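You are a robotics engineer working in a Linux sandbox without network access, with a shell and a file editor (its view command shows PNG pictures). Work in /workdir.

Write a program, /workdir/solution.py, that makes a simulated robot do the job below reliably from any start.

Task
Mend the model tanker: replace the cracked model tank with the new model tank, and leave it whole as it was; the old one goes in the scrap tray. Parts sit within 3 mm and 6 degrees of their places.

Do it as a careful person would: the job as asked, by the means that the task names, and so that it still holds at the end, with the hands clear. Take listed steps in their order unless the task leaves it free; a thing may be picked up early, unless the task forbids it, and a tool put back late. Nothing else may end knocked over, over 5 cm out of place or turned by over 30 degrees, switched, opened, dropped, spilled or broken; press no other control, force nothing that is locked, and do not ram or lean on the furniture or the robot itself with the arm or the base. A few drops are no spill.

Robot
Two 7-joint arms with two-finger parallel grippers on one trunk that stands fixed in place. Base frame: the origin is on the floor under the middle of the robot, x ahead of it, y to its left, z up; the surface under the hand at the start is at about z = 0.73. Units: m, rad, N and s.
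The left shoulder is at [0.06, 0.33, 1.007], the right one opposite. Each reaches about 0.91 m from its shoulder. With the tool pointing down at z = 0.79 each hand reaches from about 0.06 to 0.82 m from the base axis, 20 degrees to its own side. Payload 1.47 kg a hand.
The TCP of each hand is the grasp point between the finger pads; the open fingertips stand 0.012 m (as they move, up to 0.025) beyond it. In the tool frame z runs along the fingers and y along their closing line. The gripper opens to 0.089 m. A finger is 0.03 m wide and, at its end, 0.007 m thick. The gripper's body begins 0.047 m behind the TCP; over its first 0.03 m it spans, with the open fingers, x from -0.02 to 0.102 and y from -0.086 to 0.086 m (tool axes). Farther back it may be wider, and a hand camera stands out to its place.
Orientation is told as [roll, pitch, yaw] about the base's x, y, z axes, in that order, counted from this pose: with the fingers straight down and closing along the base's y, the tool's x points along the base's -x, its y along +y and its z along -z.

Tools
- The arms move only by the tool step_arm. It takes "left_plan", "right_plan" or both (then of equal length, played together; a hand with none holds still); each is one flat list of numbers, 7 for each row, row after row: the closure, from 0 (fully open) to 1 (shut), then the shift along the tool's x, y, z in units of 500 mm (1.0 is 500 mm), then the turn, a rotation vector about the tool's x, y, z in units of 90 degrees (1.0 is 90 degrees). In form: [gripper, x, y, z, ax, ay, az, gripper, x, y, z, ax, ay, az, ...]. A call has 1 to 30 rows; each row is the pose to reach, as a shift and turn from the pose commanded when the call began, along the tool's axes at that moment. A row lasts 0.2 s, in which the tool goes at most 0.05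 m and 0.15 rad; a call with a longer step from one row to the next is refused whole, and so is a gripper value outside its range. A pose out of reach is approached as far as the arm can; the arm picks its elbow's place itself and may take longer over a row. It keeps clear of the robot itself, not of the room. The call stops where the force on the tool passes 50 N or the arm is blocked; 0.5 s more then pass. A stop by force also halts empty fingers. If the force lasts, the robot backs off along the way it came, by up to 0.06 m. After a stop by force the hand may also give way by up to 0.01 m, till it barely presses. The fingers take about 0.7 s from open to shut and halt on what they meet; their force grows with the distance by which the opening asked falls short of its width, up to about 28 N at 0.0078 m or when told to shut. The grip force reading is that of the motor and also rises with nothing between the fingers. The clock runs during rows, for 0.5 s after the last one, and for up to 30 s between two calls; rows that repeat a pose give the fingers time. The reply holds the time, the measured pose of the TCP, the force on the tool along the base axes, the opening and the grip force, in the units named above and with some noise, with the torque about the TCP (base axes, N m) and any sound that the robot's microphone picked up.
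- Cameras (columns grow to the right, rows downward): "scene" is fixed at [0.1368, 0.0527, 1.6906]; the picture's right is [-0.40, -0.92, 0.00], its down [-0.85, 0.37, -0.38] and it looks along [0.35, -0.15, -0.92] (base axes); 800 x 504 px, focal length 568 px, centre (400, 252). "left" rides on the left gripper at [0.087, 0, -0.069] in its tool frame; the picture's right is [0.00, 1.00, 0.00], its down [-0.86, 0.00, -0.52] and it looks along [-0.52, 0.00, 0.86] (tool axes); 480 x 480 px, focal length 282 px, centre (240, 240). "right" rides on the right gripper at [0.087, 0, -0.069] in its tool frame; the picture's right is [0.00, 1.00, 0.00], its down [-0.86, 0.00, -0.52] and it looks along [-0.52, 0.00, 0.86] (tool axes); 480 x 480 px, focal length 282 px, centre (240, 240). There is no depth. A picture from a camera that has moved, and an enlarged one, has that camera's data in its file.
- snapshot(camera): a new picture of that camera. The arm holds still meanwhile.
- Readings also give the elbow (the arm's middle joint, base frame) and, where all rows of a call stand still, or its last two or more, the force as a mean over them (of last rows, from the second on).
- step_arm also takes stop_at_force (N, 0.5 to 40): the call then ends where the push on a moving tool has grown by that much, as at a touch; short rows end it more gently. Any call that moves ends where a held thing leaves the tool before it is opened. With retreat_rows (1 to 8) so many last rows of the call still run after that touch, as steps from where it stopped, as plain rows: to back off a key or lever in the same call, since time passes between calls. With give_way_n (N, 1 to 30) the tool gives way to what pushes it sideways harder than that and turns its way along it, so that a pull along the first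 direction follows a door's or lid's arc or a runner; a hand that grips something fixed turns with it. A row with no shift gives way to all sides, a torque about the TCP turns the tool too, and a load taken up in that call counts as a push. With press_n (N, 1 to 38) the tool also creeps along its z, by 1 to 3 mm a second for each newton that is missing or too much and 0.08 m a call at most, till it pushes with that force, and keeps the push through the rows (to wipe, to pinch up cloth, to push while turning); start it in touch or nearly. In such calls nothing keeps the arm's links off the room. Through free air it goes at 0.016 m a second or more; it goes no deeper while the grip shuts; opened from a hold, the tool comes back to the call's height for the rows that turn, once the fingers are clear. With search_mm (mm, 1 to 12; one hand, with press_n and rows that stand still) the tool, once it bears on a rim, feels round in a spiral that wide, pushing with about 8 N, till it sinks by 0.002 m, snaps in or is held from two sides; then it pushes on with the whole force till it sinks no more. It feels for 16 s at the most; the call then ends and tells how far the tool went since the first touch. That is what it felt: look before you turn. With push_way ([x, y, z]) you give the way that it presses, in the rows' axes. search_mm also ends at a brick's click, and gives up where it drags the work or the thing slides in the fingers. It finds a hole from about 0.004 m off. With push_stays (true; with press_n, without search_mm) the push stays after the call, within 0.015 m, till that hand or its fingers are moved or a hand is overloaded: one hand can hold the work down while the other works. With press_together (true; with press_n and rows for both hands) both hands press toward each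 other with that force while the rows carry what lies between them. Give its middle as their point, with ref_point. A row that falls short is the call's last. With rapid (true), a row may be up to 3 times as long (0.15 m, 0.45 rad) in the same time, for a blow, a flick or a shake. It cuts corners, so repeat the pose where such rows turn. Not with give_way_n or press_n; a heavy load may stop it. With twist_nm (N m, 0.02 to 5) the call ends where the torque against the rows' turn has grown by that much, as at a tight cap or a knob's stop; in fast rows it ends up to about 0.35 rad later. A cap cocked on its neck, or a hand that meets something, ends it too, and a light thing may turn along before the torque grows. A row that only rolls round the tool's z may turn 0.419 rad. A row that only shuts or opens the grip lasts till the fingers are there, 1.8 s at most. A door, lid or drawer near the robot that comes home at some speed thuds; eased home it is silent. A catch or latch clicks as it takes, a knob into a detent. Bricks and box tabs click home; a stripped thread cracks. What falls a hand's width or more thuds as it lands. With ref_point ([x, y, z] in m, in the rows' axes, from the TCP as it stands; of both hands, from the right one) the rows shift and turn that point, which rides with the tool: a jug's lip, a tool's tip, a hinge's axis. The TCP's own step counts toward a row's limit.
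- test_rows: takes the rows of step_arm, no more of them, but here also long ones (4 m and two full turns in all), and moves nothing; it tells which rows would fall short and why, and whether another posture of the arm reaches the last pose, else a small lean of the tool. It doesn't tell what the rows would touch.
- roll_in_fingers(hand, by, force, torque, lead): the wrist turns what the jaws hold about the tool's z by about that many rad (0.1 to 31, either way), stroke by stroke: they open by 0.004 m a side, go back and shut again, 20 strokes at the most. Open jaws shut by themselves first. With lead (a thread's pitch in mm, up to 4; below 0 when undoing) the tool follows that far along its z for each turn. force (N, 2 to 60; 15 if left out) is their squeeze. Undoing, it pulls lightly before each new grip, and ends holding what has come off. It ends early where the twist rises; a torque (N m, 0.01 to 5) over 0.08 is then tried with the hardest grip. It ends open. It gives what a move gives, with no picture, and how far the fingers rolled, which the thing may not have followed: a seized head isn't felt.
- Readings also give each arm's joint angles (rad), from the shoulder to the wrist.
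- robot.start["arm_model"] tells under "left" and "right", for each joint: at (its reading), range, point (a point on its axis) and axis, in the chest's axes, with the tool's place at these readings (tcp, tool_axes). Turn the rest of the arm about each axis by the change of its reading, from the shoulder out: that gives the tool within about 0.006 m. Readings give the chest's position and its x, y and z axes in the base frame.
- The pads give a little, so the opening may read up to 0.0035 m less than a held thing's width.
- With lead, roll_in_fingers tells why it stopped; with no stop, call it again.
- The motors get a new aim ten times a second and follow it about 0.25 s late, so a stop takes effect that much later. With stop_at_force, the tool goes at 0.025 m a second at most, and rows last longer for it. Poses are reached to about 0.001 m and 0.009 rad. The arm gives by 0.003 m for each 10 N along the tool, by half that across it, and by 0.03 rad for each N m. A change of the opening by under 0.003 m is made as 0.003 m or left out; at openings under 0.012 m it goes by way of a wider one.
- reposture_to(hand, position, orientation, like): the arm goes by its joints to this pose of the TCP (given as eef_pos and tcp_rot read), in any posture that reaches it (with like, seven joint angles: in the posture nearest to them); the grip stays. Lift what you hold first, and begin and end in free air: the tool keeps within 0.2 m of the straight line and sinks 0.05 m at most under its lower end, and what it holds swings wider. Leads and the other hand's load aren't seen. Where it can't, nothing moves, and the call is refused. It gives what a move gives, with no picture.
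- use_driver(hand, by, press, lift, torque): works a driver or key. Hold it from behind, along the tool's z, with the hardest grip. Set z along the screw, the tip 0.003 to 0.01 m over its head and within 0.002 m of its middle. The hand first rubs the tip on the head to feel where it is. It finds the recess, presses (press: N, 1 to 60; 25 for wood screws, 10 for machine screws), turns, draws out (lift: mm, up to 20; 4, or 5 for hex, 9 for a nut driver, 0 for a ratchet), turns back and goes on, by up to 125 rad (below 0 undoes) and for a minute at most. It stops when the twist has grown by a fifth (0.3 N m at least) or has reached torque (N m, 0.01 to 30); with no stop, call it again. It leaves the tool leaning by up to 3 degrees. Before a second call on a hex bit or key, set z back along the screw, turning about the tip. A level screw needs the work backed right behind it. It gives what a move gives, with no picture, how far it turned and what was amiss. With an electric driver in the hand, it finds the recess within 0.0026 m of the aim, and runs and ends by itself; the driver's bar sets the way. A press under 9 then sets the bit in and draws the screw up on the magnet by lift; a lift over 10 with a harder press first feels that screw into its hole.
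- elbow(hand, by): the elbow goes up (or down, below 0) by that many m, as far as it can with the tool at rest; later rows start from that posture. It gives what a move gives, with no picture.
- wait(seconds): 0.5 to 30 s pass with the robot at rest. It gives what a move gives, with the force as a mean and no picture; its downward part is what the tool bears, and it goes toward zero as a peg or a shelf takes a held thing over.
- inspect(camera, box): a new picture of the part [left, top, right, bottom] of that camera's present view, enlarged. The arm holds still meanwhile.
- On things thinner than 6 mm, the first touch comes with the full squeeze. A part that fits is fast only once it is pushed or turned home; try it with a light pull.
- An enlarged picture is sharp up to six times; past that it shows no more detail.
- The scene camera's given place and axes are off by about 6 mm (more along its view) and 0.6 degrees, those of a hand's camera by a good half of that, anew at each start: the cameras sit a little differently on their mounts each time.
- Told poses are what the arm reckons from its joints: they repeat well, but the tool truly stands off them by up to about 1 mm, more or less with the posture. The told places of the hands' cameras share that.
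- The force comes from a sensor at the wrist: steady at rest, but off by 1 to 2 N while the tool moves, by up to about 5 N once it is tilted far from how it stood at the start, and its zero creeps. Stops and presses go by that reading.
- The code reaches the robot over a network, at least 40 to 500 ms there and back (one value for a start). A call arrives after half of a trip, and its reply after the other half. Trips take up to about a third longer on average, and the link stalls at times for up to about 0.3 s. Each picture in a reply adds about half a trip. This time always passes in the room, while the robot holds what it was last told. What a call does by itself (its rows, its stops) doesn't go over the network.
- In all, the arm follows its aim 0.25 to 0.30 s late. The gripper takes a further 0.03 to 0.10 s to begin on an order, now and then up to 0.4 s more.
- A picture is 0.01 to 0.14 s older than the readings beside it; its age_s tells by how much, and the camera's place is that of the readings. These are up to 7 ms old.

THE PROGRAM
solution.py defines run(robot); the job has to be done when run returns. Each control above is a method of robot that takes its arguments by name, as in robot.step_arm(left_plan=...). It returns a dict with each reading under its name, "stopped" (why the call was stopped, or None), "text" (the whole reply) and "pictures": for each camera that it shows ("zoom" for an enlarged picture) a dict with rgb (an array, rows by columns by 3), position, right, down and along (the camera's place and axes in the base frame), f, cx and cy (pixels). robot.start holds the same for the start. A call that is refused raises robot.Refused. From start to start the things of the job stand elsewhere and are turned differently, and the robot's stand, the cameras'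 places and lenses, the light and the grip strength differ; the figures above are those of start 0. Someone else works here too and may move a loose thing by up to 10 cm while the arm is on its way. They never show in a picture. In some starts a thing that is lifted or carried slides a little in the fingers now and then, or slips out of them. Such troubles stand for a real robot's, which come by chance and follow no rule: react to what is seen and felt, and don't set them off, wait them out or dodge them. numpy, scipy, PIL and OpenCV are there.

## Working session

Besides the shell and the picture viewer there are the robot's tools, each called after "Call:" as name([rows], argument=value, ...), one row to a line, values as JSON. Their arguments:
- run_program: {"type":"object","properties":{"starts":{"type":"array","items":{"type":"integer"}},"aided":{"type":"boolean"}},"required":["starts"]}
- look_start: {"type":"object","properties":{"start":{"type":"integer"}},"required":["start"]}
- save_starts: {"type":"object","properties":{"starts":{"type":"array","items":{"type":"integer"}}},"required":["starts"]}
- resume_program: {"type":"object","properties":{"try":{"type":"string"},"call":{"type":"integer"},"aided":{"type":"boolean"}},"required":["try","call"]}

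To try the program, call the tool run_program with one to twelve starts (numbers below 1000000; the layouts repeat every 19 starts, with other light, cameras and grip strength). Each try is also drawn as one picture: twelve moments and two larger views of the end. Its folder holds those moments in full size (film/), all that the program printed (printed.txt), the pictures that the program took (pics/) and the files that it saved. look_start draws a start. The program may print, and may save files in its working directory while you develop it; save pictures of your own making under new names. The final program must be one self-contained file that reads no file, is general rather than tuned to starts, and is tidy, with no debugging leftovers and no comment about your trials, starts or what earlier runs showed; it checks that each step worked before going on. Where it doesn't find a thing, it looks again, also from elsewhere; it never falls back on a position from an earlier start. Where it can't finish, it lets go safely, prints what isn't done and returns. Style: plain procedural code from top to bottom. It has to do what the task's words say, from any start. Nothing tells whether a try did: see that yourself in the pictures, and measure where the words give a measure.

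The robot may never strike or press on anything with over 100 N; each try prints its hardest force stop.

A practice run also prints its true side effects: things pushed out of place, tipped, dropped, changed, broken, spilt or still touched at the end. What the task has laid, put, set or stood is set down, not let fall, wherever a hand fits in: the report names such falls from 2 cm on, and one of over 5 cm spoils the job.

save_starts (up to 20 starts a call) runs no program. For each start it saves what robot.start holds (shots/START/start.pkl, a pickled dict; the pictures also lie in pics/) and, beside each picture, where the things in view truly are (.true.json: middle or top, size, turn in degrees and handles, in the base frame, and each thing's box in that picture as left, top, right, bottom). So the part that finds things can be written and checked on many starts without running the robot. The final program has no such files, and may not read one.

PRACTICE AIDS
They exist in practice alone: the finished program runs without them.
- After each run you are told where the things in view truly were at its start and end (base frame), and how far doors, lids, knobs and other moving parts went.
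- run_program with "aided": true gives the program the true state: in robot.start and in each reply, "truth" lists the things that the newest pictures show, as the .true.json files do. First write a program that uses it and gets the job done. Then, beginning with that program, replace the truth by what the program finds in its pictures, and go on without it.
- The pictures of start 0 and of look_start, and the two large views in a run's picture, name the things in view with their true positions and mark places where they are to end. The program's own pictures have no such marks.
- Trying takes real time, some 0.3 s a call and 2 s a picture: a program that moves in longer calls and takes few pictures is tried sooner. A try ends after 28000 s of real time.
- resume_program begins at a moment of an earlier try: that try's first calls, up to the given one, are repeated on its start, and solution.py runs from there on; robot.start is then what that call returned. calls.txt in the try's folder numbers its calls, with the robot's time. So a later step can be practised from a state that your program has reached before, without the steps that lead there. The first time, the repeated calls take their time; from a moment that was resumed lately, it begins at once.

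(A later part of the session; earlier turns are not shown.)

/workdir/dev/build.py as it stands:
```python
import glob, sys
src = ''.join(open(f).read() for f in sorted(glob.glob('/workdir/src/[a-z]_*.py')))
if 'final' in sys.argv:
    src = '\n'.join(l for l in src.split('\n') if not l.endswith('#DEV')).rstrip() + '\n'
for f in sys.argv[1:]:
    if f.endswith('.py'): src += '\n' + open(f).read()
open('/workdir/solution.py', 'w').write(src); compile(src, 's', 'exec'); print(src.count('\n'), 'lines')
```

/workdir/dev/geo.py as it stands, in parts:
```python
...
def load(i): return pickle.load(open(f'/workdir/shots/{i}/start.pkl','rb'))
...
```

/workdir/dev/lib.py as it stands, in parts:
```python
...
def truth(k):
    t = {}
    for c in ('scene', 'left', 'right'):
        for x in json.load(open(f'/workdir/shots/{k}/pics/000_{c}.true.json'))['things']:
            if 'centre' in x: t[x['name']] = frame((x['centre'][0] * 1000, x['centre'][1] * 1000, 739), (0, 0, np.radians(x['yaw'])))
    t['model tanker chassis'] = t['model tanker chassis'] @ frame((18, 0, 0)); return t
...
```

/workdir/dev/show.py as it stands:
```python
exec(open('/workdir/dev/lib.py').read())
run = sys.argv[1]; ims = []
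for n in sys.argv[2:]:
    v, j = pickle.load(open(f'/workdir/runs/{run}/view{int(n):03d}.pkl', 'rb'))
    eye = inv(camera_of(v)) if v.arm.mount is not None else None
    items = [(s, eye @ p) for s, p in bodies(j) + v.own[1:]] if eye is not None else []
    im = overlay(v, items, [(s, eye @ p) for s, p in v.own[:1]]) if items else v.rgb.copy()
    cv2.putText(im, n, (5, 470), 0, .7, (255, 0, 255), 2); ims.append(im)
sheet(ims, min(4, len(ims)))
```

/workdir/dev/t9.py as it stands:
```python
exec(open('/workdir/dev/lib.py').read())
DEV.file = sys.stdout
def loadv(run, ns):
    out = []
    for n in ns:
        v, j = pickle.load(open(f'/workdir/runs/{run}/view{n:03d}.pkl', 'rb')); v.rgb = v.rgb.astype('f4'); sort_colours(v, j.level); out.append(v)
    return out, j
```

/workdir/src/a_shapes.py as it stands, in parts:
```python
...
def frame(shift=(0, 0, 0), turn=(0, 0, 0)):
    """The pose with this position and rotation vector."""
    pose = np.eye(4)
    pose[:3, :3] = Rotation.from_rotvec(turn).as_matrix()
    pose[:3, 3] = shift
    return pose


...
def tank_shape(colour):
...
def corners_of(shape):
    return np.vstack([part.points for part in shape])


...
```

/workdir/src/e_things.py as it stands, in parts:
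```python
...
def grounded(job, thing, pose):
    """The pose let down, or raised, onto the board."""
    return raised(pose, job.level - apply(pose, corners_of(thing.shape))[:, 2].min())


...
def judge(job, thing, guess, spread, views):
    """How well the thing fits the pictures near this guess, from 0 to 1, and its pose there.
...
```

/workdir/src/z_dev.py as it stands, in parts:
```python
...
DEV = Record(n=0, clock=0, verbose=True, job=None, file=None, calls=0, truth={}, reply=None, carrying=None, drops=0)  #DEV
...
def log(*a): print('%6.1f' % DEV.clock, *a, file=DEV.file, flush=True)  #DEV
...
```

```bash
cd /workdir && dev/sum.sh 031_start38 | cut -c1-250; grep -v "judge" runs/031_start38/log.txt | awk '/==== new tank/{c++} c==1 || c==2' | cut -c1-220 | head -70
```

```text
== 031_start38
{chassis s0.47} 
 17.9 ladder False L.0 L.0 st-0.7 pk 
 64.9 rear strap False R.0 <pop> p4.5:-0.1 p9:0.1 R.0 HOLD[-0.3, -0.1, -7.3, 0.1, 0.3, 0.0] st-1.0 pk 
 99.7 front strap False L.0 <pop> p4.5:-0.1 p9:-0.2 L.0 st-0.3 pk 
 131.3 cracked tank True R.0 R.0 HOLD[0.2, -0.0, 6.5, -0.0, -0.4, -0.0] st-1.3 OK -0.7 -2.3 -0.6 
 168.9 new tank True L.0 L.0 {new s0.46} L.0 !! the fingers did not close on the new tank 
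 203.4 new tank True L.2 {new s0.47} !! the fingers did not close on the new tank 
 247.8 new tank True L.2w54c5 {new s0.33} !! the fingers did not close on the new tank {rear s0.48} 
 283.7 new tank True L.2w54c5 !! the fingers did not close on the new tank 
 321.8 new tank True L.2 !! the fingers did not close on the new tank 
 365.5 new tank True L.0 !! the fingers did not close on the new tank 
 401.6 new tank True L.3w54c5 {new s0.29} !! the fingers did not close on the new tank 
 446.3 new tank True L.2w54c5 !! the fingers did not close on the new tank 
 482.8 new tank True L.2w54c5 {new s0.47} L.3w54c5 {new s0.30} !! the fingers did not close on the new tank {rear s0.48} 
 521.6 new tank True L.7 {new s0.34} !! the fingers did not close on the new tank 
 560.8 new tank True L.3w54c5 {new s0.27} L.3w54c5 {new s0.41} !! the fingers did not close on the new tank 
 609.3 new tank True L.0 !! the fingers did not close on the new tank END GAVE UP
 168.9 ==== new tank True
 168.9 plan new tank 0.4 left tilt 0.00 0.00 w 54 c 0 cam 1.0 to [421.    2.3 783.4 -87.2   0.1] chassis stretch [383, 431]
 170.7       c87 right [ 487.  -277.8  939. ] off [-0.8 -0.4  0.1] F [0.1, -0.2, -0.2] open 72.4 elb -0.3258 q3 0.04  
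 172.5       c88 right [ 500.4 -310.2 1060.6] off [ 0.4 -0.2  0.6] F [0.4, 0.1, 0.2] open 72.4 elb -0.331 q3 -0.04  
 175.1       c89 left [497.7 225.6 838.2] off [-0.9  0.2 -1.8] F [-0.6, -0.2, -0.5] open 72.4 elb 0.317 q3 0.23  
 175.1 view 20 c90
 175.1 locate new tank 0.58 [531.3 275.7 739.1 -35.5   0. ] ERR [ -6.7 -12.3  -0.2] yaw 0.5 tilt 52
 175.1 plan new tank 0.0 left tilt 0.00 0.00 w 54 c 0 cam 1.0 to [421.    2.3 783.4 -87.2   0.1] chassis stretch [406, 431]
 177.2       c91 left [531.1 275.9 840.5] off [-0.2  0.2 -0. ] F [0.0, -0.1, -0.5] open 72.4 elb 0.328 q3 0.18  
 177.2 view 21 c92
 177.2 locate new tank 0.46 [538.9 286.1 737.  -35.7   0. ] ERR [ 0.9 -1.9 -2.3] yaw 0.3 tilt 51
 177.2 plan new tank 0.0 left tilt 0.00 0.00 w 54 c 0 cam 1.0 to [421.    2.3 783.4 -87.2   0.1] chassis stretch [412, 431]
 179.1       c93 left [538.7 285.9 838.1] off [-0.2 -0.2 -0.4] F [-0.2, -0.3, -0.2] open 72.4 elb 0.3299 q3 0.17  
 179.1 view 22 c94
 179.1 locate new tank 0.59 [539.  287.3 735.1 -35.8   0. ] ERR [ 1.  -0.7 -4.2] yaw 0.2 tilt 51
 181.0       c95 left [538.4 287.3 821.6] off [-0.6 -0.   0.1] F [-0.4, 0.1, -0.1] open 72.4 elb 0.33 q3 0.17  
 183.4       c96 left [539.  287.2 776.8] off [-0.  -0.1  0.3] F [-0.2, -0.2, -0.1] open 72.4 elb 0.3309 q3 0.15  
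 185.1       c97 left [539.  287.2 777. ] off [-0.  -0.1  0.5] F [-0.9, 0.0, 1.1] open 58.0 elb 0.3309 q3 0.15  
 186.1       c98 left [539.  287.2 776.9] off [-0.  -0.1  0.4] F [-0.3, 0.0, -0.4] open 72.4 elb 0.3309 q3 0.15  
 186.1 TROUBLE the fingers did not close on the new tank
 189.2       c99 left [538.6 287.5 836.5] off [-0.4  0.2 -0. ] F [-0.3, -0.3, -0.5] open 72.4 elb 0.3301 q3 0.17  
 190.4       c100 left [537.9 286.8 938.3] off [-1.1 -0.5 -0.6] F [0.0, 0.0, -0.6] open 72.4 elb 0.326 q3 0.17  
 192.1       c101 left [ 329.3  400.5 1056.8] off [-0.7  0.5 -0.2] F [0.1, 0.0, 0.1] open 72.4 elb 0.2929 q3 -0.00  
 196.1       c102 left [ 530.1  211.5 1040.1] off [ 0.1 -0.5  0.1] F [-0.9, 0.0, 1.0] open 72.4 elb 0.331 q3 -0.28  
 197.1       c103 left [ 529.9  211.7 1039.6] off [-0.1 -0.3 -0.4] F [-0.4, -0.3, 1.2] open 88.4 elb 0.331 q3 -0.28  
 202.4       c104 right [ 530.4 -248.  1041.2] off [0.4 0.  1.2] F [0.1, 0.0, 0.3] open 72.4 elb -0.3351 q3 -0.45  
 203.4       c105 right [ 530.6 -248.3 1039.8] off [ 0.6 -0.3 -0.2] F [0.3, 0.0, 0.2] open 88.8 elb -0.3351 q3 -0.45  
 203.4 view 23 c106
 203.4 view 24 c107
 203.4 board 0.68 [504. -18.] -1.0
 203.4 locate chassis 0.64 [420.3  -0.6 738.4 -87.1   0.1] ERR [-0.5 -2.5 -0.2] yaw -0.1 tilt 0
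 203.4 locate scrap tray 0.88 [ 485.3 -277.9  740.1   89.     0. ] ERR [-0.7  0.1  1.1] yaw 0.0 tilt 0
 203.4 locate cracked tank 0.83 [ 488.2 -276.8  743.3   89.     0. ] ERR [0.2 0.2 1. ] yaw 0.0 tilt 0
 203.4 locate new tank 0.65 [536.9 285.  738.5 -35.9   0. ] ERR [-1.1 -4.1 -0.8] yaw 0.1 tilt 51
 203.4 locate front strap 0.74 [560.1 115.9 738.8 -86.9   0. ] ERR [ 0.1 -2.1 -0.5] yaw 0.1 tilt 0
 203.4 locate rear strap 0.63 [ 559.8 -144.8  738.7   48.4    0. ] ERR [-0.2  0.2 -0.6] yaw 0.4 tilt 0
 203.4 locate ladder 0.77 [560.2  -0.6 738.9  93.2   0. ] ERR [ 0.2  0.4 -0.2] yaw 0.2 tilt 0
 203.4 board 0.68 [504. -18.] -1.0
 203.4 ==== new tank True
 203.4 plan new tank 0.9 left tilt 0.20 0.19 w 54 c 0 cam -1.0 to [420.4  -0.5 783.4  92.9   0.1] chassis stretch [367, 470]
 212.7       c108 right [ 500.7 -309.7 1059.8] off [ 0.7  0.3 -0.2] F [0.5, 0.1, 0.1] open 88.8 elb -0.3319 q3 -0.07  
 218.2       c109 left [533.  258.7 915.6] off [-0.3 -0.   0.2] F [-0.1, 0.1, -0.1] open 72.4 elb 0.319 q3 0.09  
 221.6       c110 left [534.3 286.8 843. ] off [-0.9  0.6  0.2] F [-0.4, -0.3, 0.2] open 72.4 elb 0.3239 q3 -0.02  
 221.6 view 25 c111
 221.6 locate new tank 0.47 [539.  287.6 735.3 -35.8   0. ] ERR [ 1.  -1.4 -4. ] yaw 0.2 tilt 51
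 223.6       c112 left [536.8 289.4 824.6] off [-0.5  0.6  0.1] F [-0.3, 0.0, 0.8] open 72.4 elb 0.3229 q3 -0.02  
 226.0       c113 left [536.8 288.6 779.6] off [-0.5 -0.2  0.1] F [-0.1, -0.3, 0.3] open 72.4 elb 0.3199 q3 0.01  
 227.8       c114 left [536.6 288.9 779.8] off [-0.7  0.1  0.3] F [0.0, -0.1, 0.0] open 58.0 elb 0.3199 q3 0.01  
 228.8       c115 left [536.6 288.9 779.8] off [-0.7  0.1  0.3] F [0.0, -0.1, 0.3] open 71.6 elb 0.3199 q3 0.01  
 228.8 TROUBLE the fingers did not close on the new tank
 232.1       c116 left [537.  289.1 839.9] off [-0.3  0.3  0.4] F [-0.2, -0.4, 0.2] open 71.6 elb 0.3231 q3 -0.03  
 233.3       c117 left [536.3 288.9 938.5] off [-1.   0.1 -0.2] F [-0.7, -0.7, -0.2] open 71.6 elb 0.3289 q3 -0.04  
 237.3       c118 left [ 329.6  399.3 1056.8] off [-0.4 -0.7 -0.2] F [-0.1, -0.2, -0.4] open 71.6 elb 0.2951 q3 -0.01  
 241.5       c119 left [ 599.7  211.8 1009.8] off [-0.3 -0.2 -0.2] F [-0.7, -0.4, 1.0] open 71.6 elb 0.3199 q3 -0.18  
 242.5       c120 left [ 599.6  211.9 1010.1] off [-0.4 -0.1  0.1] F [-0.5, -0.4, 1.1] open 88.8 elb 0.32 q3 -0.18  
 247.8       c121 right [ 600.2 -248.7 1010.6] off [ 0.2 -0.7  0.6] F [0.3, 0.4, 0.1] open 88.8 elb -0.329 q3 -0.17  
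 247.8 view 26 c122
 247.8 view 27 c123
 247.8 board 0.63 [504. -18.] -1.0
 247.8 locate chassis 0.60 [420.3  -0.5 738.2 -86.9   0.1] ERR [-0.7 -2.4 -0.4] yaw 0.1 tilt 0
 247.8 locate scrap tray 0.80 [ 485.5 -277.7  739.8   88.9    0. ] ERR [-0.5  0.3  0.8] yaw -0.1 tilt 0
 247.8 locate cracked tank 0.78 [ 487.9 -276.6  742.8   88.6    0. ] ERR [-0.1  0.4  0.5] yaw -0.4 tilt 0
 247.8 locate new tank 0.60 [538.3 284.4 738.7 -35.6   0. ] ERR [ 0.3 -4.6 -0.6] yaw 0.4 tilt 51
 247.8 locate front strap 0.83 [559.8 115.6 738.6 -86.9   0. ] ERR [-0.2 -2.4 -0.7] yaw 0.1 tilt 0
 247.8 locate rear strap 0.71 [ 559.7 -144.7  738.6   48.5    0. ] ERR [-0.3  0.3 -0.7] yaw 0.5 tilt 0
 247.8 locate ladder 0.74 [559.5  -0.7 738.9  93.1   0. ] ERR [-0.5  0.3 -0.2] yaw 0.1 tilt 0
 247.8 board 0.63 [504. -18.] -1.0
```

```bash
cd /workdir && python - <<'E'
import re
last=None
for l in open('runs/031_start38/truth.txt'):
    m = re.search(r'ew model tank (\[\[.*?\]\])', l)
    if m and m.group(1)!=last: last=m.group(1); print(l[:13], last)
E
grep -v "judge" runs/031_start38/log.txt | awk '$1>=128 && $1<=176' | cut -c1-200; python dev/show.py 031_start38 19 20 21 22
```

```text
   0.0 c1 ed  [[499, 227, 765, -35, 0]]
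 172.5 c89 ed [[531, 277, 769, -36, 25]]
 175.1 c90 ed [[538, 288, 766, -36, 52]]
 175.1 c91 ed [[538, 288, 766, -36, 51]]
 185.1 c98 ed [[538, 289, 766, -36, 51]]
 264.3 c129 e [[538, 290, 766, -35, 51]]
 265.9 c130 e [[538, 289, 766, -35, 51]]
 302.4 c144 e [[539, 290, 766, -35, 51]]
 425.3 c191 e [[539, 290, 766, -36, 51]]
 463.6 c206 e [[539, 291, 766, -36, 51]]
 501.7 c223 e [[539, 291, 766, -36, 50]]
 503.2 c224 e [[539, 291, 766, -36, 51]]
 540.6 c238 e [[539, 291, 766, -36, 50]]
 542.4 c239 e [[539, 292, 766, -36, 50]]
 587.5 c258 e [[539, 291, 766, -36, 51]]
 589.2 c259 e [[539, 292, 766, -36, 51]]
 129.0       c65 left [560.  119.9 787.9] off [ 0.   0.1 11.7] F [0.0, 0.4, 0.4] open 62.4 elb 0.365 q3 0.83  stopped in row 8 (left hand): touch
 129.0 stand True dz -0.3
 130.1       c66 left [560.  120.  787.9] off [0.  0.1 0. ] F [-0.2, 0.0, -0.1] open 80.4 elb 0.365 q3 0.83  
 131.3       c67 left [559.6 120.5 847.9] off [-0.3  0.6  0. ] F [-0.3, 0.2, -0.3] open 80.4 elb 0.3627 q3 0.91  
 131.3 view 15 c68
 131.3 locate front strap 0.71 [560.1 117.6 739.2 -86.9   0. ] ERR [ 0.1 -0.4 -0.1] yaw 0.1 tilt 0
 131.3 parked front strap None
 131.3 ==== cracked tank True
 131.3 plan cracked tank 0.5 right tilt 0.00 0.00 w 54 c 0 cam -1.0 to [ 484.9 -277.6  743.5   89.     0. ] scrap tray stretch [433, 362]
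 133.2       c69 left [560.  119.9 939.8] off [ 0.2 -0.   0.8] F [-0.4, 0.0, -0.2] open 80.4 elb 0.3581 q3 1.02  
 136.8       c70 left [ 329.8  399.9 1056.7] off [-0.2 -0.1 -0.3] F [-0.1, -0.2, 0.0] open 80.4 elb 0.2948 q3 -0.00  
 141.3       c71 right [420.    4.1 886.7] off [-0.7  1.   1. ] F [0.6, -0.1, 0.1] open 72.4 elb -0.2749 q3 0.37  
 141.3 view 16 c72
 141.3 locate chassis 0.85 [420.9   2.4 738.4 -87.2   0.1] ERR [ 0.1  0.3 -0.2] yaw -0.2 tilt 0
 141.3 locate cracked tank 0.88 [421.1   2.3 783.  -87.3   0.1] ERR [ 0.1 -0.7 -0.3] yaw -0.3 tilt 0
 142.7       c73 right [421.3   2.4 869.2] off [ 0.1  0.1 -0.3] F [0.3, 0.0, 0.0] open 72.4 elb -0.2719 q3 0.36  
 145.3       c74 right [421.2   2.5 824.1] off [ 0.1  0.2 -0.4] F [0.6, 0.0, 0.4] open 72.4 elb -0.2621 q3 0.34  
 147.1       c75 right [421.1   2.1 825.2] off [-0.  -0.2  0.7] F [0.5, -0.2, 0.2] open 53.6 elb -0.2621 q3 0.34  
 149.1       c76 right [421.    1.7 833.4] off [-0.1 -0.6 -0.1] F [0.4, 0.0, -0.3] open 53.6 elb -0.2639 q3 0.35  
 150.8       c77 right [420.6   2.3 884.5] off [-0.5  0.   0. ] F [0.4, 0.1, -0.4] open 53.6 elb -0.2749 q3 0.37  
 150.8 view 17 c78
 150.8 hold cracked tank [0.9] [-1.01  0.01  0.63 -0.02  0.06  0.04]
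 150.8 plan cracked tank 0.1 right tilt 0.00 0.00 w 54 c 0 cam -1.0 to [ 484.9 -277.6  743.5   89.     0. ] scrap tray stretch [455, 362]
 157.8       c79 right [ 479.8 -254.9  888.1] off [-0.1 -0.8 -1.2] F [0.4, 0.1, -0.5] open 53.6 elb -0.3222 q3 0.06  
 159.2       c80 right [ 485.1 -277.1  844.9] off [ 0.1 -0.7 -0.2] F [0.5, 0.1, 0.0] open 53.6 elb -0.322 q3 0.04  
 159.2 view 18 c81
 159.2 hold cracked tank [0.9] [ 0.23 -0.    6.54 -0.   -0.4  -0.01]
 159.2 locate scrap tray 0.79 [ 487.8 -279.   739.6   89.     0. ] ERR [ 1.8 -1.   0.6] yaw 0.0 tilt 0
 164.2       c82 right [ 487.9 -276.9  783.5] off [ 0.1  1.  -0.1] F [0.6, 0.2, -0.3] open 53.6 elb -0.3179 q3 0.03  
 166.4       c83 right [ 488.2 -277.   777.3] off [ 0.4  0.9 10.7] F [0.1, -0.2, 0.8] open 53.6 elb -0.318 q3 0.03  stopped in row 8 (right hand): touch
 166.4 stand True dz -1.3
 167.5       c84 right [ 488.1 -276.9  777.3] off [-0.1  0.1  0. ] F [0.2, 0.0, 0.2] open 72.4 elb -0.318 q3 0.03  
 168.9       c85 right [ 487.3 -277.1  837.3] off [-1.1 -0.1  0. ] F [0.5, 0.1, -0.1] open 72.4 elb -0.3209 q3 0.04  
 168.9 view 19 c86
 168.9 locate scrap tray 0.79 [ 486.  -278.   738.7   89.1    0.1] ERR [ 0.   0.1 -0.3] yaw 0.1 tilt 0
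 168.9 locate cracked tank 0.84 [ 488.3 -278.7  742.1   89.     0.1] ERR [ 0.3 -1.6 -0.2] yaw 0.0 tilt 0
 168.9 placed cracked tank [-0.69 -2.26 -0.57  0.02  0.02 -0.06]
 168.9 ==== new tank True
 168.9 plan new tank 0.4 left tilt 0.00 0.00 w 54 c 0 cam 1.0 to [421.    2.3 783.4 -87.2   0.1] chassis stretch [383, 431]
 170.7       c87 right [ 487.  -277.8  939. ] off [-0.8 -0.4  0.1] F [0.1, -0.2, -0.2] open 72.4 elb -0.3258 q3 0.04  
 172.5       c88 right [ 500.4 -310.2 1060.6] off [ 0.4 -0.2  0.6] F [0.4, 0.1, 0.2] open 72.4 elb -0.331 q3 -0.04  
 175.1       c89 left [497.7 225.6 838.2] off [-0.9  0.2 -1.8] F [-0.6, -0.2, -0.5] open 72.4 elb 0.317 q3 0.23  
 175.1 view 20 c90
 175.1 locate new tank 0.58 [531.3 275.7 739.1 -35.5   0. ] ERR [ -6.7 -12.3  -0.2] yaw 0.5 tilt 52
 175.1 plan new tank 0.0 left tilt 0.00 0.00 w 54 c 0 cam 1.0 to [421.    2.3 783.4 -87.2   0.1] chassis stretch [406, 431]
```

View /workdir/v/a.png

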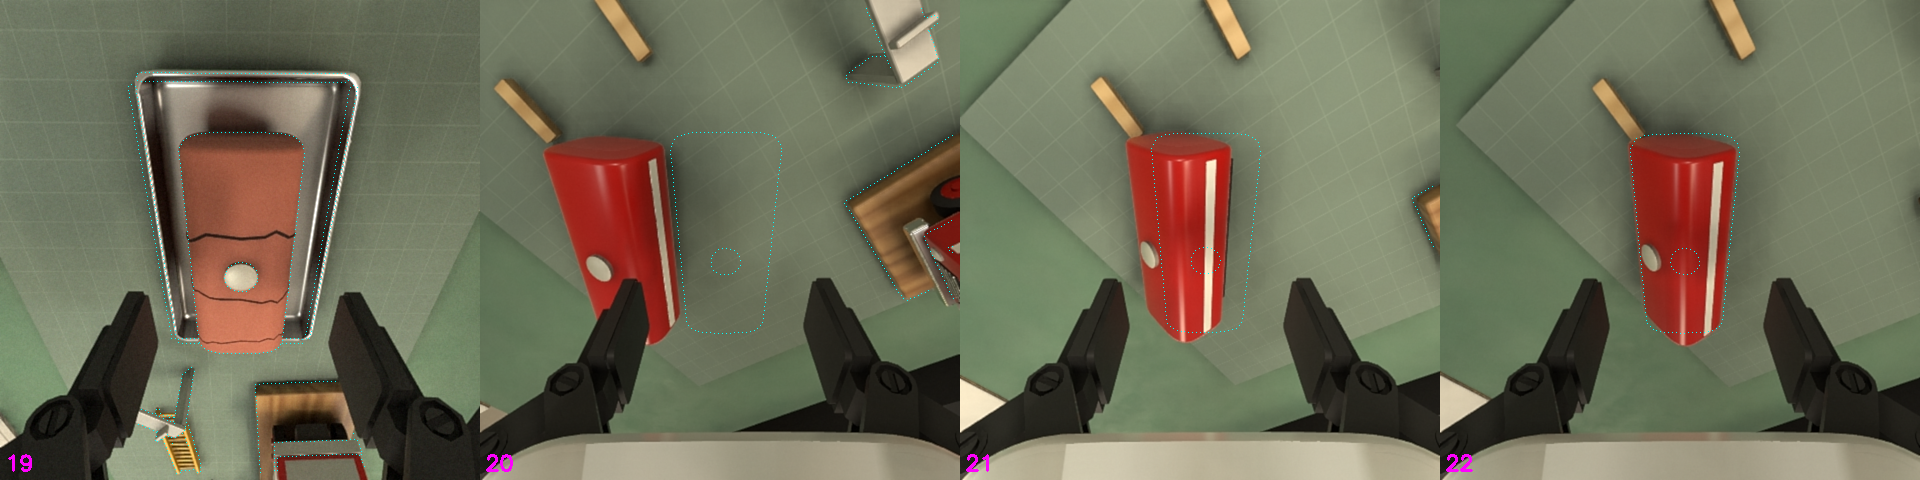

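```bash
cd /workdir && cat > dev/t18.py <<'E'
exec(open('/workdir/dev/t9.py').read())
DEV.file = open('/tmp/log.txt', 'w')
from multiprocessing import Pool
cv2.setNumThreads(1)
def cases(run):
    out = []; last = []
    for l in open(f'/workdir/runs/{run}/log.txt'):
        w = l.split()
        if w[1] == 'view': last = (last if last and last[-1][1] == w[0] else []) + [(int(w[2]), w[0])]
        if l[7:].startswith('locate new tank') and 'ERR' in l:
            p = [float(x) for x in re.search(r'\[(.*?)\]', l).group(1).split()]
            if p[2] < 745: out.append((run, [n for n, _ in last][-2:], p, float(w[4]), w[-1]))
    return out
def one(c):
    run, ns, p, s0, tilt = c
    vs, job = loadv(run, ns); part = job.tanks[1]
    pose = frame(p[:3], (0, 0, np.radians(p[3]))); out = []
    t0 = time.time()
    for roll in (0, .89, -.89, 1.57, -1.57, 3.14):
        g = grounded(job, part, pose @ frame((0, 0, 27.8), (roll, 0, 0)) @ frame((0, 0, -27.8)))
        for _ in range(2): s, g = judge(job, part, g, (5, 4, 2, 0.01 if roll else .003, .003, .04), vs)
        out.append(s)
    return '%s %s s0 %.2f tilt %s | %s  %.1fs' % (run, ns, s0, tilt, np.round(out, 2), time.time() - t0)
cs = cases('031_start38')[:24] + [c for k in range(20, 32) for c in cases('026_start%d' % k)]
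with Pool(2) as p:
    for o in p.imap(one, cs): print(o)
c = corners_of(tank_shape('red')) - (0, 0, 27.8)
for r in np.arange(.8, 1, .02):
    up, h = np.array([0, np.sin(r), np.cos(r)]), np.array([0, np.cos(r), -np.sin(r)])
    print('%.2f' % r, (c @ up).min().round(2), (c @ h).min().round(1), (c @ h).max().round(1), (c[(c @ h).argmin()] @ up).round(1), (c[(c @ h).argmax()] @ up).round(1))
E
export OMP_NUM_THREADS=1 OPENBLAS_NUM_THREADS=1; python dev/build.py; python dev/t18.py
```

```text
1677 lines
031_start38 [2, 3] s0 0.93 tilt 0 | [0.99 0.83 0.53 0.52 0.82 0.54]  0.3s
031_start38 [20] s0 0.58 tilt 52 | [0.57 0.64 0.34 0.42 0.62 0.34]  0.8s
031_start38 [21] s0 0.46 tilt 51 | [0.48 0.49 0.85 0.44 0.58 0.34]  0.9s
031_start38 [22] s0 0.59 tilt 51 | [0.37 0.53 0.88 0.54 0.53 0.37]  0.8s
031_start38 [23, 24] s0 0.65 tilt 51 | [0.66 0.45 0.89 0.4  0.8  0.49]  1.1s
031_start38 [25] s0 0.47 tilt 51 | [0.48 0.53 0.82 0.41 0.5  0.32]  0.9s
031_start38 [26, 27] s0 0.60 tilt 51 | [0.55 0.61 0.9  0.61 0.7  0.43]  1.2s
031_start38 [28] s0 0.33 tilt 51 | [0.5  0.51 0.9  0.42 0.51 0.37]  0.8s
031_start38 [29, 30] s0 0.63 tilt 51 | [0.65 0.72 0.9  0.61 0.72 0.54]  1.1s
031_start38 [31] s0 0.62 tilt 51 | [0.63 0.59 0.69 0.6  0.59 0.37]  0.9s
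031_start38 [32, 33] s0 0.66 tilt 51 | [0.67 0.48 0.92 0.42 0.77 0.52]  1.1s
031_start38 [34] s0 0.50 tilt 51 | [0.51 0.57 0.77 0.4  0.5  0.36]  0.9s
031_start38 [35, 36] s0 0.61 tilt 51 | [0.58 0.62 0.89 0.56 0.68 0.39]  1.2s
031_start38 [37] s0 0.56 tilt 51 | [0.55 0.58 0.89 0.52 0.59 0.36]  0.8s
031_start38 [38, 39] s0 0.67 tilt 51 | [0.67 0.68 0.88 0.61 0.61 0.51]  1.1s
031_start38 [40] s0 0.29 tilt 51 | [0.28 0.45 0.87 0.34 0.45 0.36]  0.8s
031_start38 [41, 42] s0 0.65 tilt 51 | [0.68 0.51 0.92 0.39 0.78 0.49]  1.2s
031_start38 [43] s0 0.60 tilt 51 | [0.61 0.55 0.71 0.57 0.61 0.36]  0.9s
031_start38 [44, 45] s0 0.59 tilt 51 | [0.55 0.6  0.9  0.6  0.68 0.43]  1.1s
031_start38 [46] s0 0.47 tilt 51 | [0.5  0.48 0.9  0.5  0.5  0.35]  0.8s
031_start38 [47] s0 0.30 tilt 51 | [0.47 0.37 0.86 0.45 0.38 0.35]  0.8s
031_start38 [48, 49] s0 0.69 tilt 51 | [0.69 0.7  0.9  0.61 0.71 0.48]  1.1s
031_start38 [50] s0 0.34 tilt 51 | [0.32 0.4  0.82 0.34 0.34 0.24]  0.9s
031_start38 [51, 52] s0 0.68 tilt 50 | [0.66 0.46 0.93 0.4  0.77 0.51]  1.1s
026_start20 [2, 3] s0 0.85 tilt 0 | [0.85 0.76 0.69 0.59 0.72 0.59]  0.4s
026_start20 [21] s0 0.90 tilt 0 | [0.9  0.58 0.57 0.56 0.57 0.55]  0.9s
026_start21 [2, 3] s0 0.90 tilt 0 | [0.92 0.69 0.67 0.61 0.41 0.69]  0.4s
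026_start21 [20] s0 0.78 tilt 0 | [0.79 0.54 0.6  0.58 0.58 0.57]  0.9s
026_start22 [2, 3] s0 0.71 tilt 0 | [0.71 0.71 0.71 0.65 0.67 0.52]  0.4s
026_start22 [20] s0 0.80 tilt 0 | [0.78 0.59 0.61 0.53 0.44 0.53]  0.9s
026_start23 [2, 3] s0 0.73 tilt 0 | [0.73 0.61 0.51 0.75 0.69 0.53]  0.4s
026_start23 [20] s0 0.86 tilt 5 | [0.86 0.52 0.4  0.5  0.6  0.51]  0.8s
026_start23 [21] s0 0.86 tilt 0 | [0.79 0.62 0.49 0.41 0.65 0.64]  1.0s
026_start23 [22] s0 0.87 tilt 0 | [0.86 0.63 0.62 0.54 0.59 0.58]  0.9s
026_start24 [2, 3] s0 0.68 tilt 0 | [0.7  0.49 0.53 0.52 0.57 0.43]  0.4s
026_start24 [20] s0 0.92 tilt 0 | [0.92 0.63 0.61 0.62 0.62 0.64]  0.9s
026_start25 [2, 3] s0 0.73 tilt 2 | [0.71 0.6  0.42 0.73 0.57 0.59]  0.4s
026_start25 [20] s0 0.77 tilt 1 | [0.84 0.53 0.67 0.62 0.63 0.52]  0.9s
026_start26 [2, 3] s0 0.78 tilt 0 | [0.67 0.68 0.67 0.71 0.64 0.52]  0.4s
026_start26 [21] s0 0.86 tilt 0 | [0.88 0.55 0.7  0.51 0.53 0.55]  0.9s
026_start27 [2, 3] s0 0.77 tilt 0 | [0.76 0.55 0.6  0.63 0.65 0.54]  0.4s
026_start27 [20] s0 0.90 tilt 0 | [0.8  0.7  0.73 0.63 0.68 0.52]  0.8s
026_start28 [2, 3] s0 0.83 tilt 0 | [0.81 0.8  0.65 0.75 0.63 0.6 ]  0.4s
026_start28 [20] s0 0.85 tilt 0 | [0.86 0.6  0.57 0.61 0.56 0.53]  0.9s
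026_start29 [2, 3] s0 0.79 tilt 0 | [0.78 0.72 0.69 0.75 0.75 0.55]  0.4s
026_start29 [20] s0 0.87 tilt 0 | [0.87 0.55 0.49 0.58 0.41 0.53]  0.9s
026_start30 [2, 3] s0 0.79 tilt 0 | [0.79 0.76 0.65 0.68 0.77 0.64]  0.4s
026_start30 [20] s0 0.91 tilt 0 | [0.9  0.59 0.62 0.62 0.55 0.51]  0.9s
026_start31 [2, 3] s0 0.61 tilt 1 | [0.58 0.35 0.47 0.43 0.71 0.44]  0.4s
026_start31 [20] s0 0.80 tilt 1 | [0.81 0.6  0.72 0.73 0.67 0.56]  0.9s
026_start31 [23] s0 0.93 tilt 0 | [0.9  0.64 0.75 0.67 0.68 0.59]  0.9s
026_start31 [24] s0 0.89 tilt 0 | [0.9  0.61 0.7  0.69 0.64 0.48]  0.9s
0.80 -30.13 -28.1 30.4 -5.9 -8.6
0.82 -29.93 -28.0 30.6 -4.4 -8.0
0.84 -29.73 -27.9 30.7 -5.0 -7.4
0.86 -29.51 -27.8 30.9 -5.5 -6.8
0.88 -29.27 -27.7 31.0 -6.1 -6.2
0.90 -29.03 -27.5 31.1 -6.6 -5.5
0.92 -28.78 -27.4 31.2 -7.2 -4.9
0.94 -28.67 -27.2 31.3 -7.7 -4.3
0.96 -28.7 -27.1 31.4 -8.3 -3.7
0.98 -28.75 -26.9 31.4 -8.8 -3.0
```

```bash
cd /workdir && python - <<'E'
import json, glob, numpy as np
for k in range(19):
    ts = [x for f in glob.glob(f'shots/{k}/pics/*.true.json') + glob.glob(f'shots/{k+19}/pics/*.true.json') for x in json.load(open(f))['things']]
    b = [t for t in ts if 'board' in t['name'] and 'centre' in t]
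    if not b: continue
    b = b[0]; a = np.radians(b['yaw'] + 90); R = np.array([[np.cos(a), -np.sin(a)], [np.sin(a), np.cos(a)]])
    seen = {}
    for t in ts:
        if 'centre' in t and not any(w in t['name'] for w in ('tank ', 'board', 'ladder', 'chassis', 'tray')) and not t['name'].endswith('tank'):
            seen[t['name']] = (((np.array(t['centre'][:2]) - b['centre'][:2]) @ R * 1000).round().astype(int).tolist(), t.get('size'))
    print(k, b['centre'][:2], seen)
E
dev/sum.sh 031_start35 | cut -c1-200; grep -n "view\|locate ladder" runs/031_start35/log.txt | sed -n 5,24p
```

```text
0 [0.501, -0.019] {}
1 [0.575, -0.068] {}
2 [0.519, 0.03] {}
3 [0.51, 0.068] {}
4 [0.508, -0.057] {}
5 [0.555, 0.011] {}
6 [0.644, 0.007] {}
7 [0.64, -0.087] {}
8 [0.559, -0.142] {}
9 [0.524, -0.032] {}
10 [0.467, 0.027] {'tanker leaflet': ([318, 96], [0.42, 0.193, 0.265])}
11 [0.563, 0.014] {}
12 [0.703, -0.124] {}
13 [0.53, -0.044] {}
14 [0.577, -0.003] {}
15 [0.565, -0.021] {}
16 [0.511, -0.047] {}
17 [0.664, -0.002] {}
18 [0.508, -0.089] {}
== 031_start35

 18.1 ladder False L.0 L.0 !! the ladder slipped out of the fingers {ladder s0.01} {ladder s0.00} !! not found: ladder {ladder s0.02} {ladder s0.00} !! not found: ladder {ladder s0.01} {ladder s0.00} 
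40:  18.1 locate ladder 0.78 [496.8 -46.  839.8 -72.4   0. ] ERR [-0.2  0.   2.7] yaw -0.4 tilt 0
47:  35.0 view 4 c16
53:  35.0 locate ladder 0.91 [497.  -44.8 837.2 -72.6   0.1] ERR [0.  1.2 0.1] yaw -0.6 tilt 0
59:  43.8 view 5 c22
70:  67.9 view 6 c30
71:  67.9 view 7 c31
87:  77.8 view 8 c34
89:  81.0 view 9 c36
91:  84.5 view 10 c38
93:  87.7 view 11 c40
120:  87.7 locate ladder 0.01 [550.9  31.5 867.1 -72.3   0.6] ERR [-149.1  -28.6  131. ] yaw -39.3 tilt 6
124: 114.9 view 12 c44
126: 119.0 view 13 c46
128: 122.7 view 14 c48
130: 126.5 view 15 c50
155: 126.5 locate ladder 0.00 [556.6  30.9 860.3 -71.7   0.6] ERR [-143.4  -29.1  124.2] yaw -38.7 tilt 6
162: 155.3 view 16 c55
163: 155.3 view 17 c56
179: 165.3 view 18 c59
181: 168.5 view 19 c61
```

```bash
cd /workdir && python dev/show.py 031_start35 6 7 8 9 10 11 12 13
```

```text
(no output)
```

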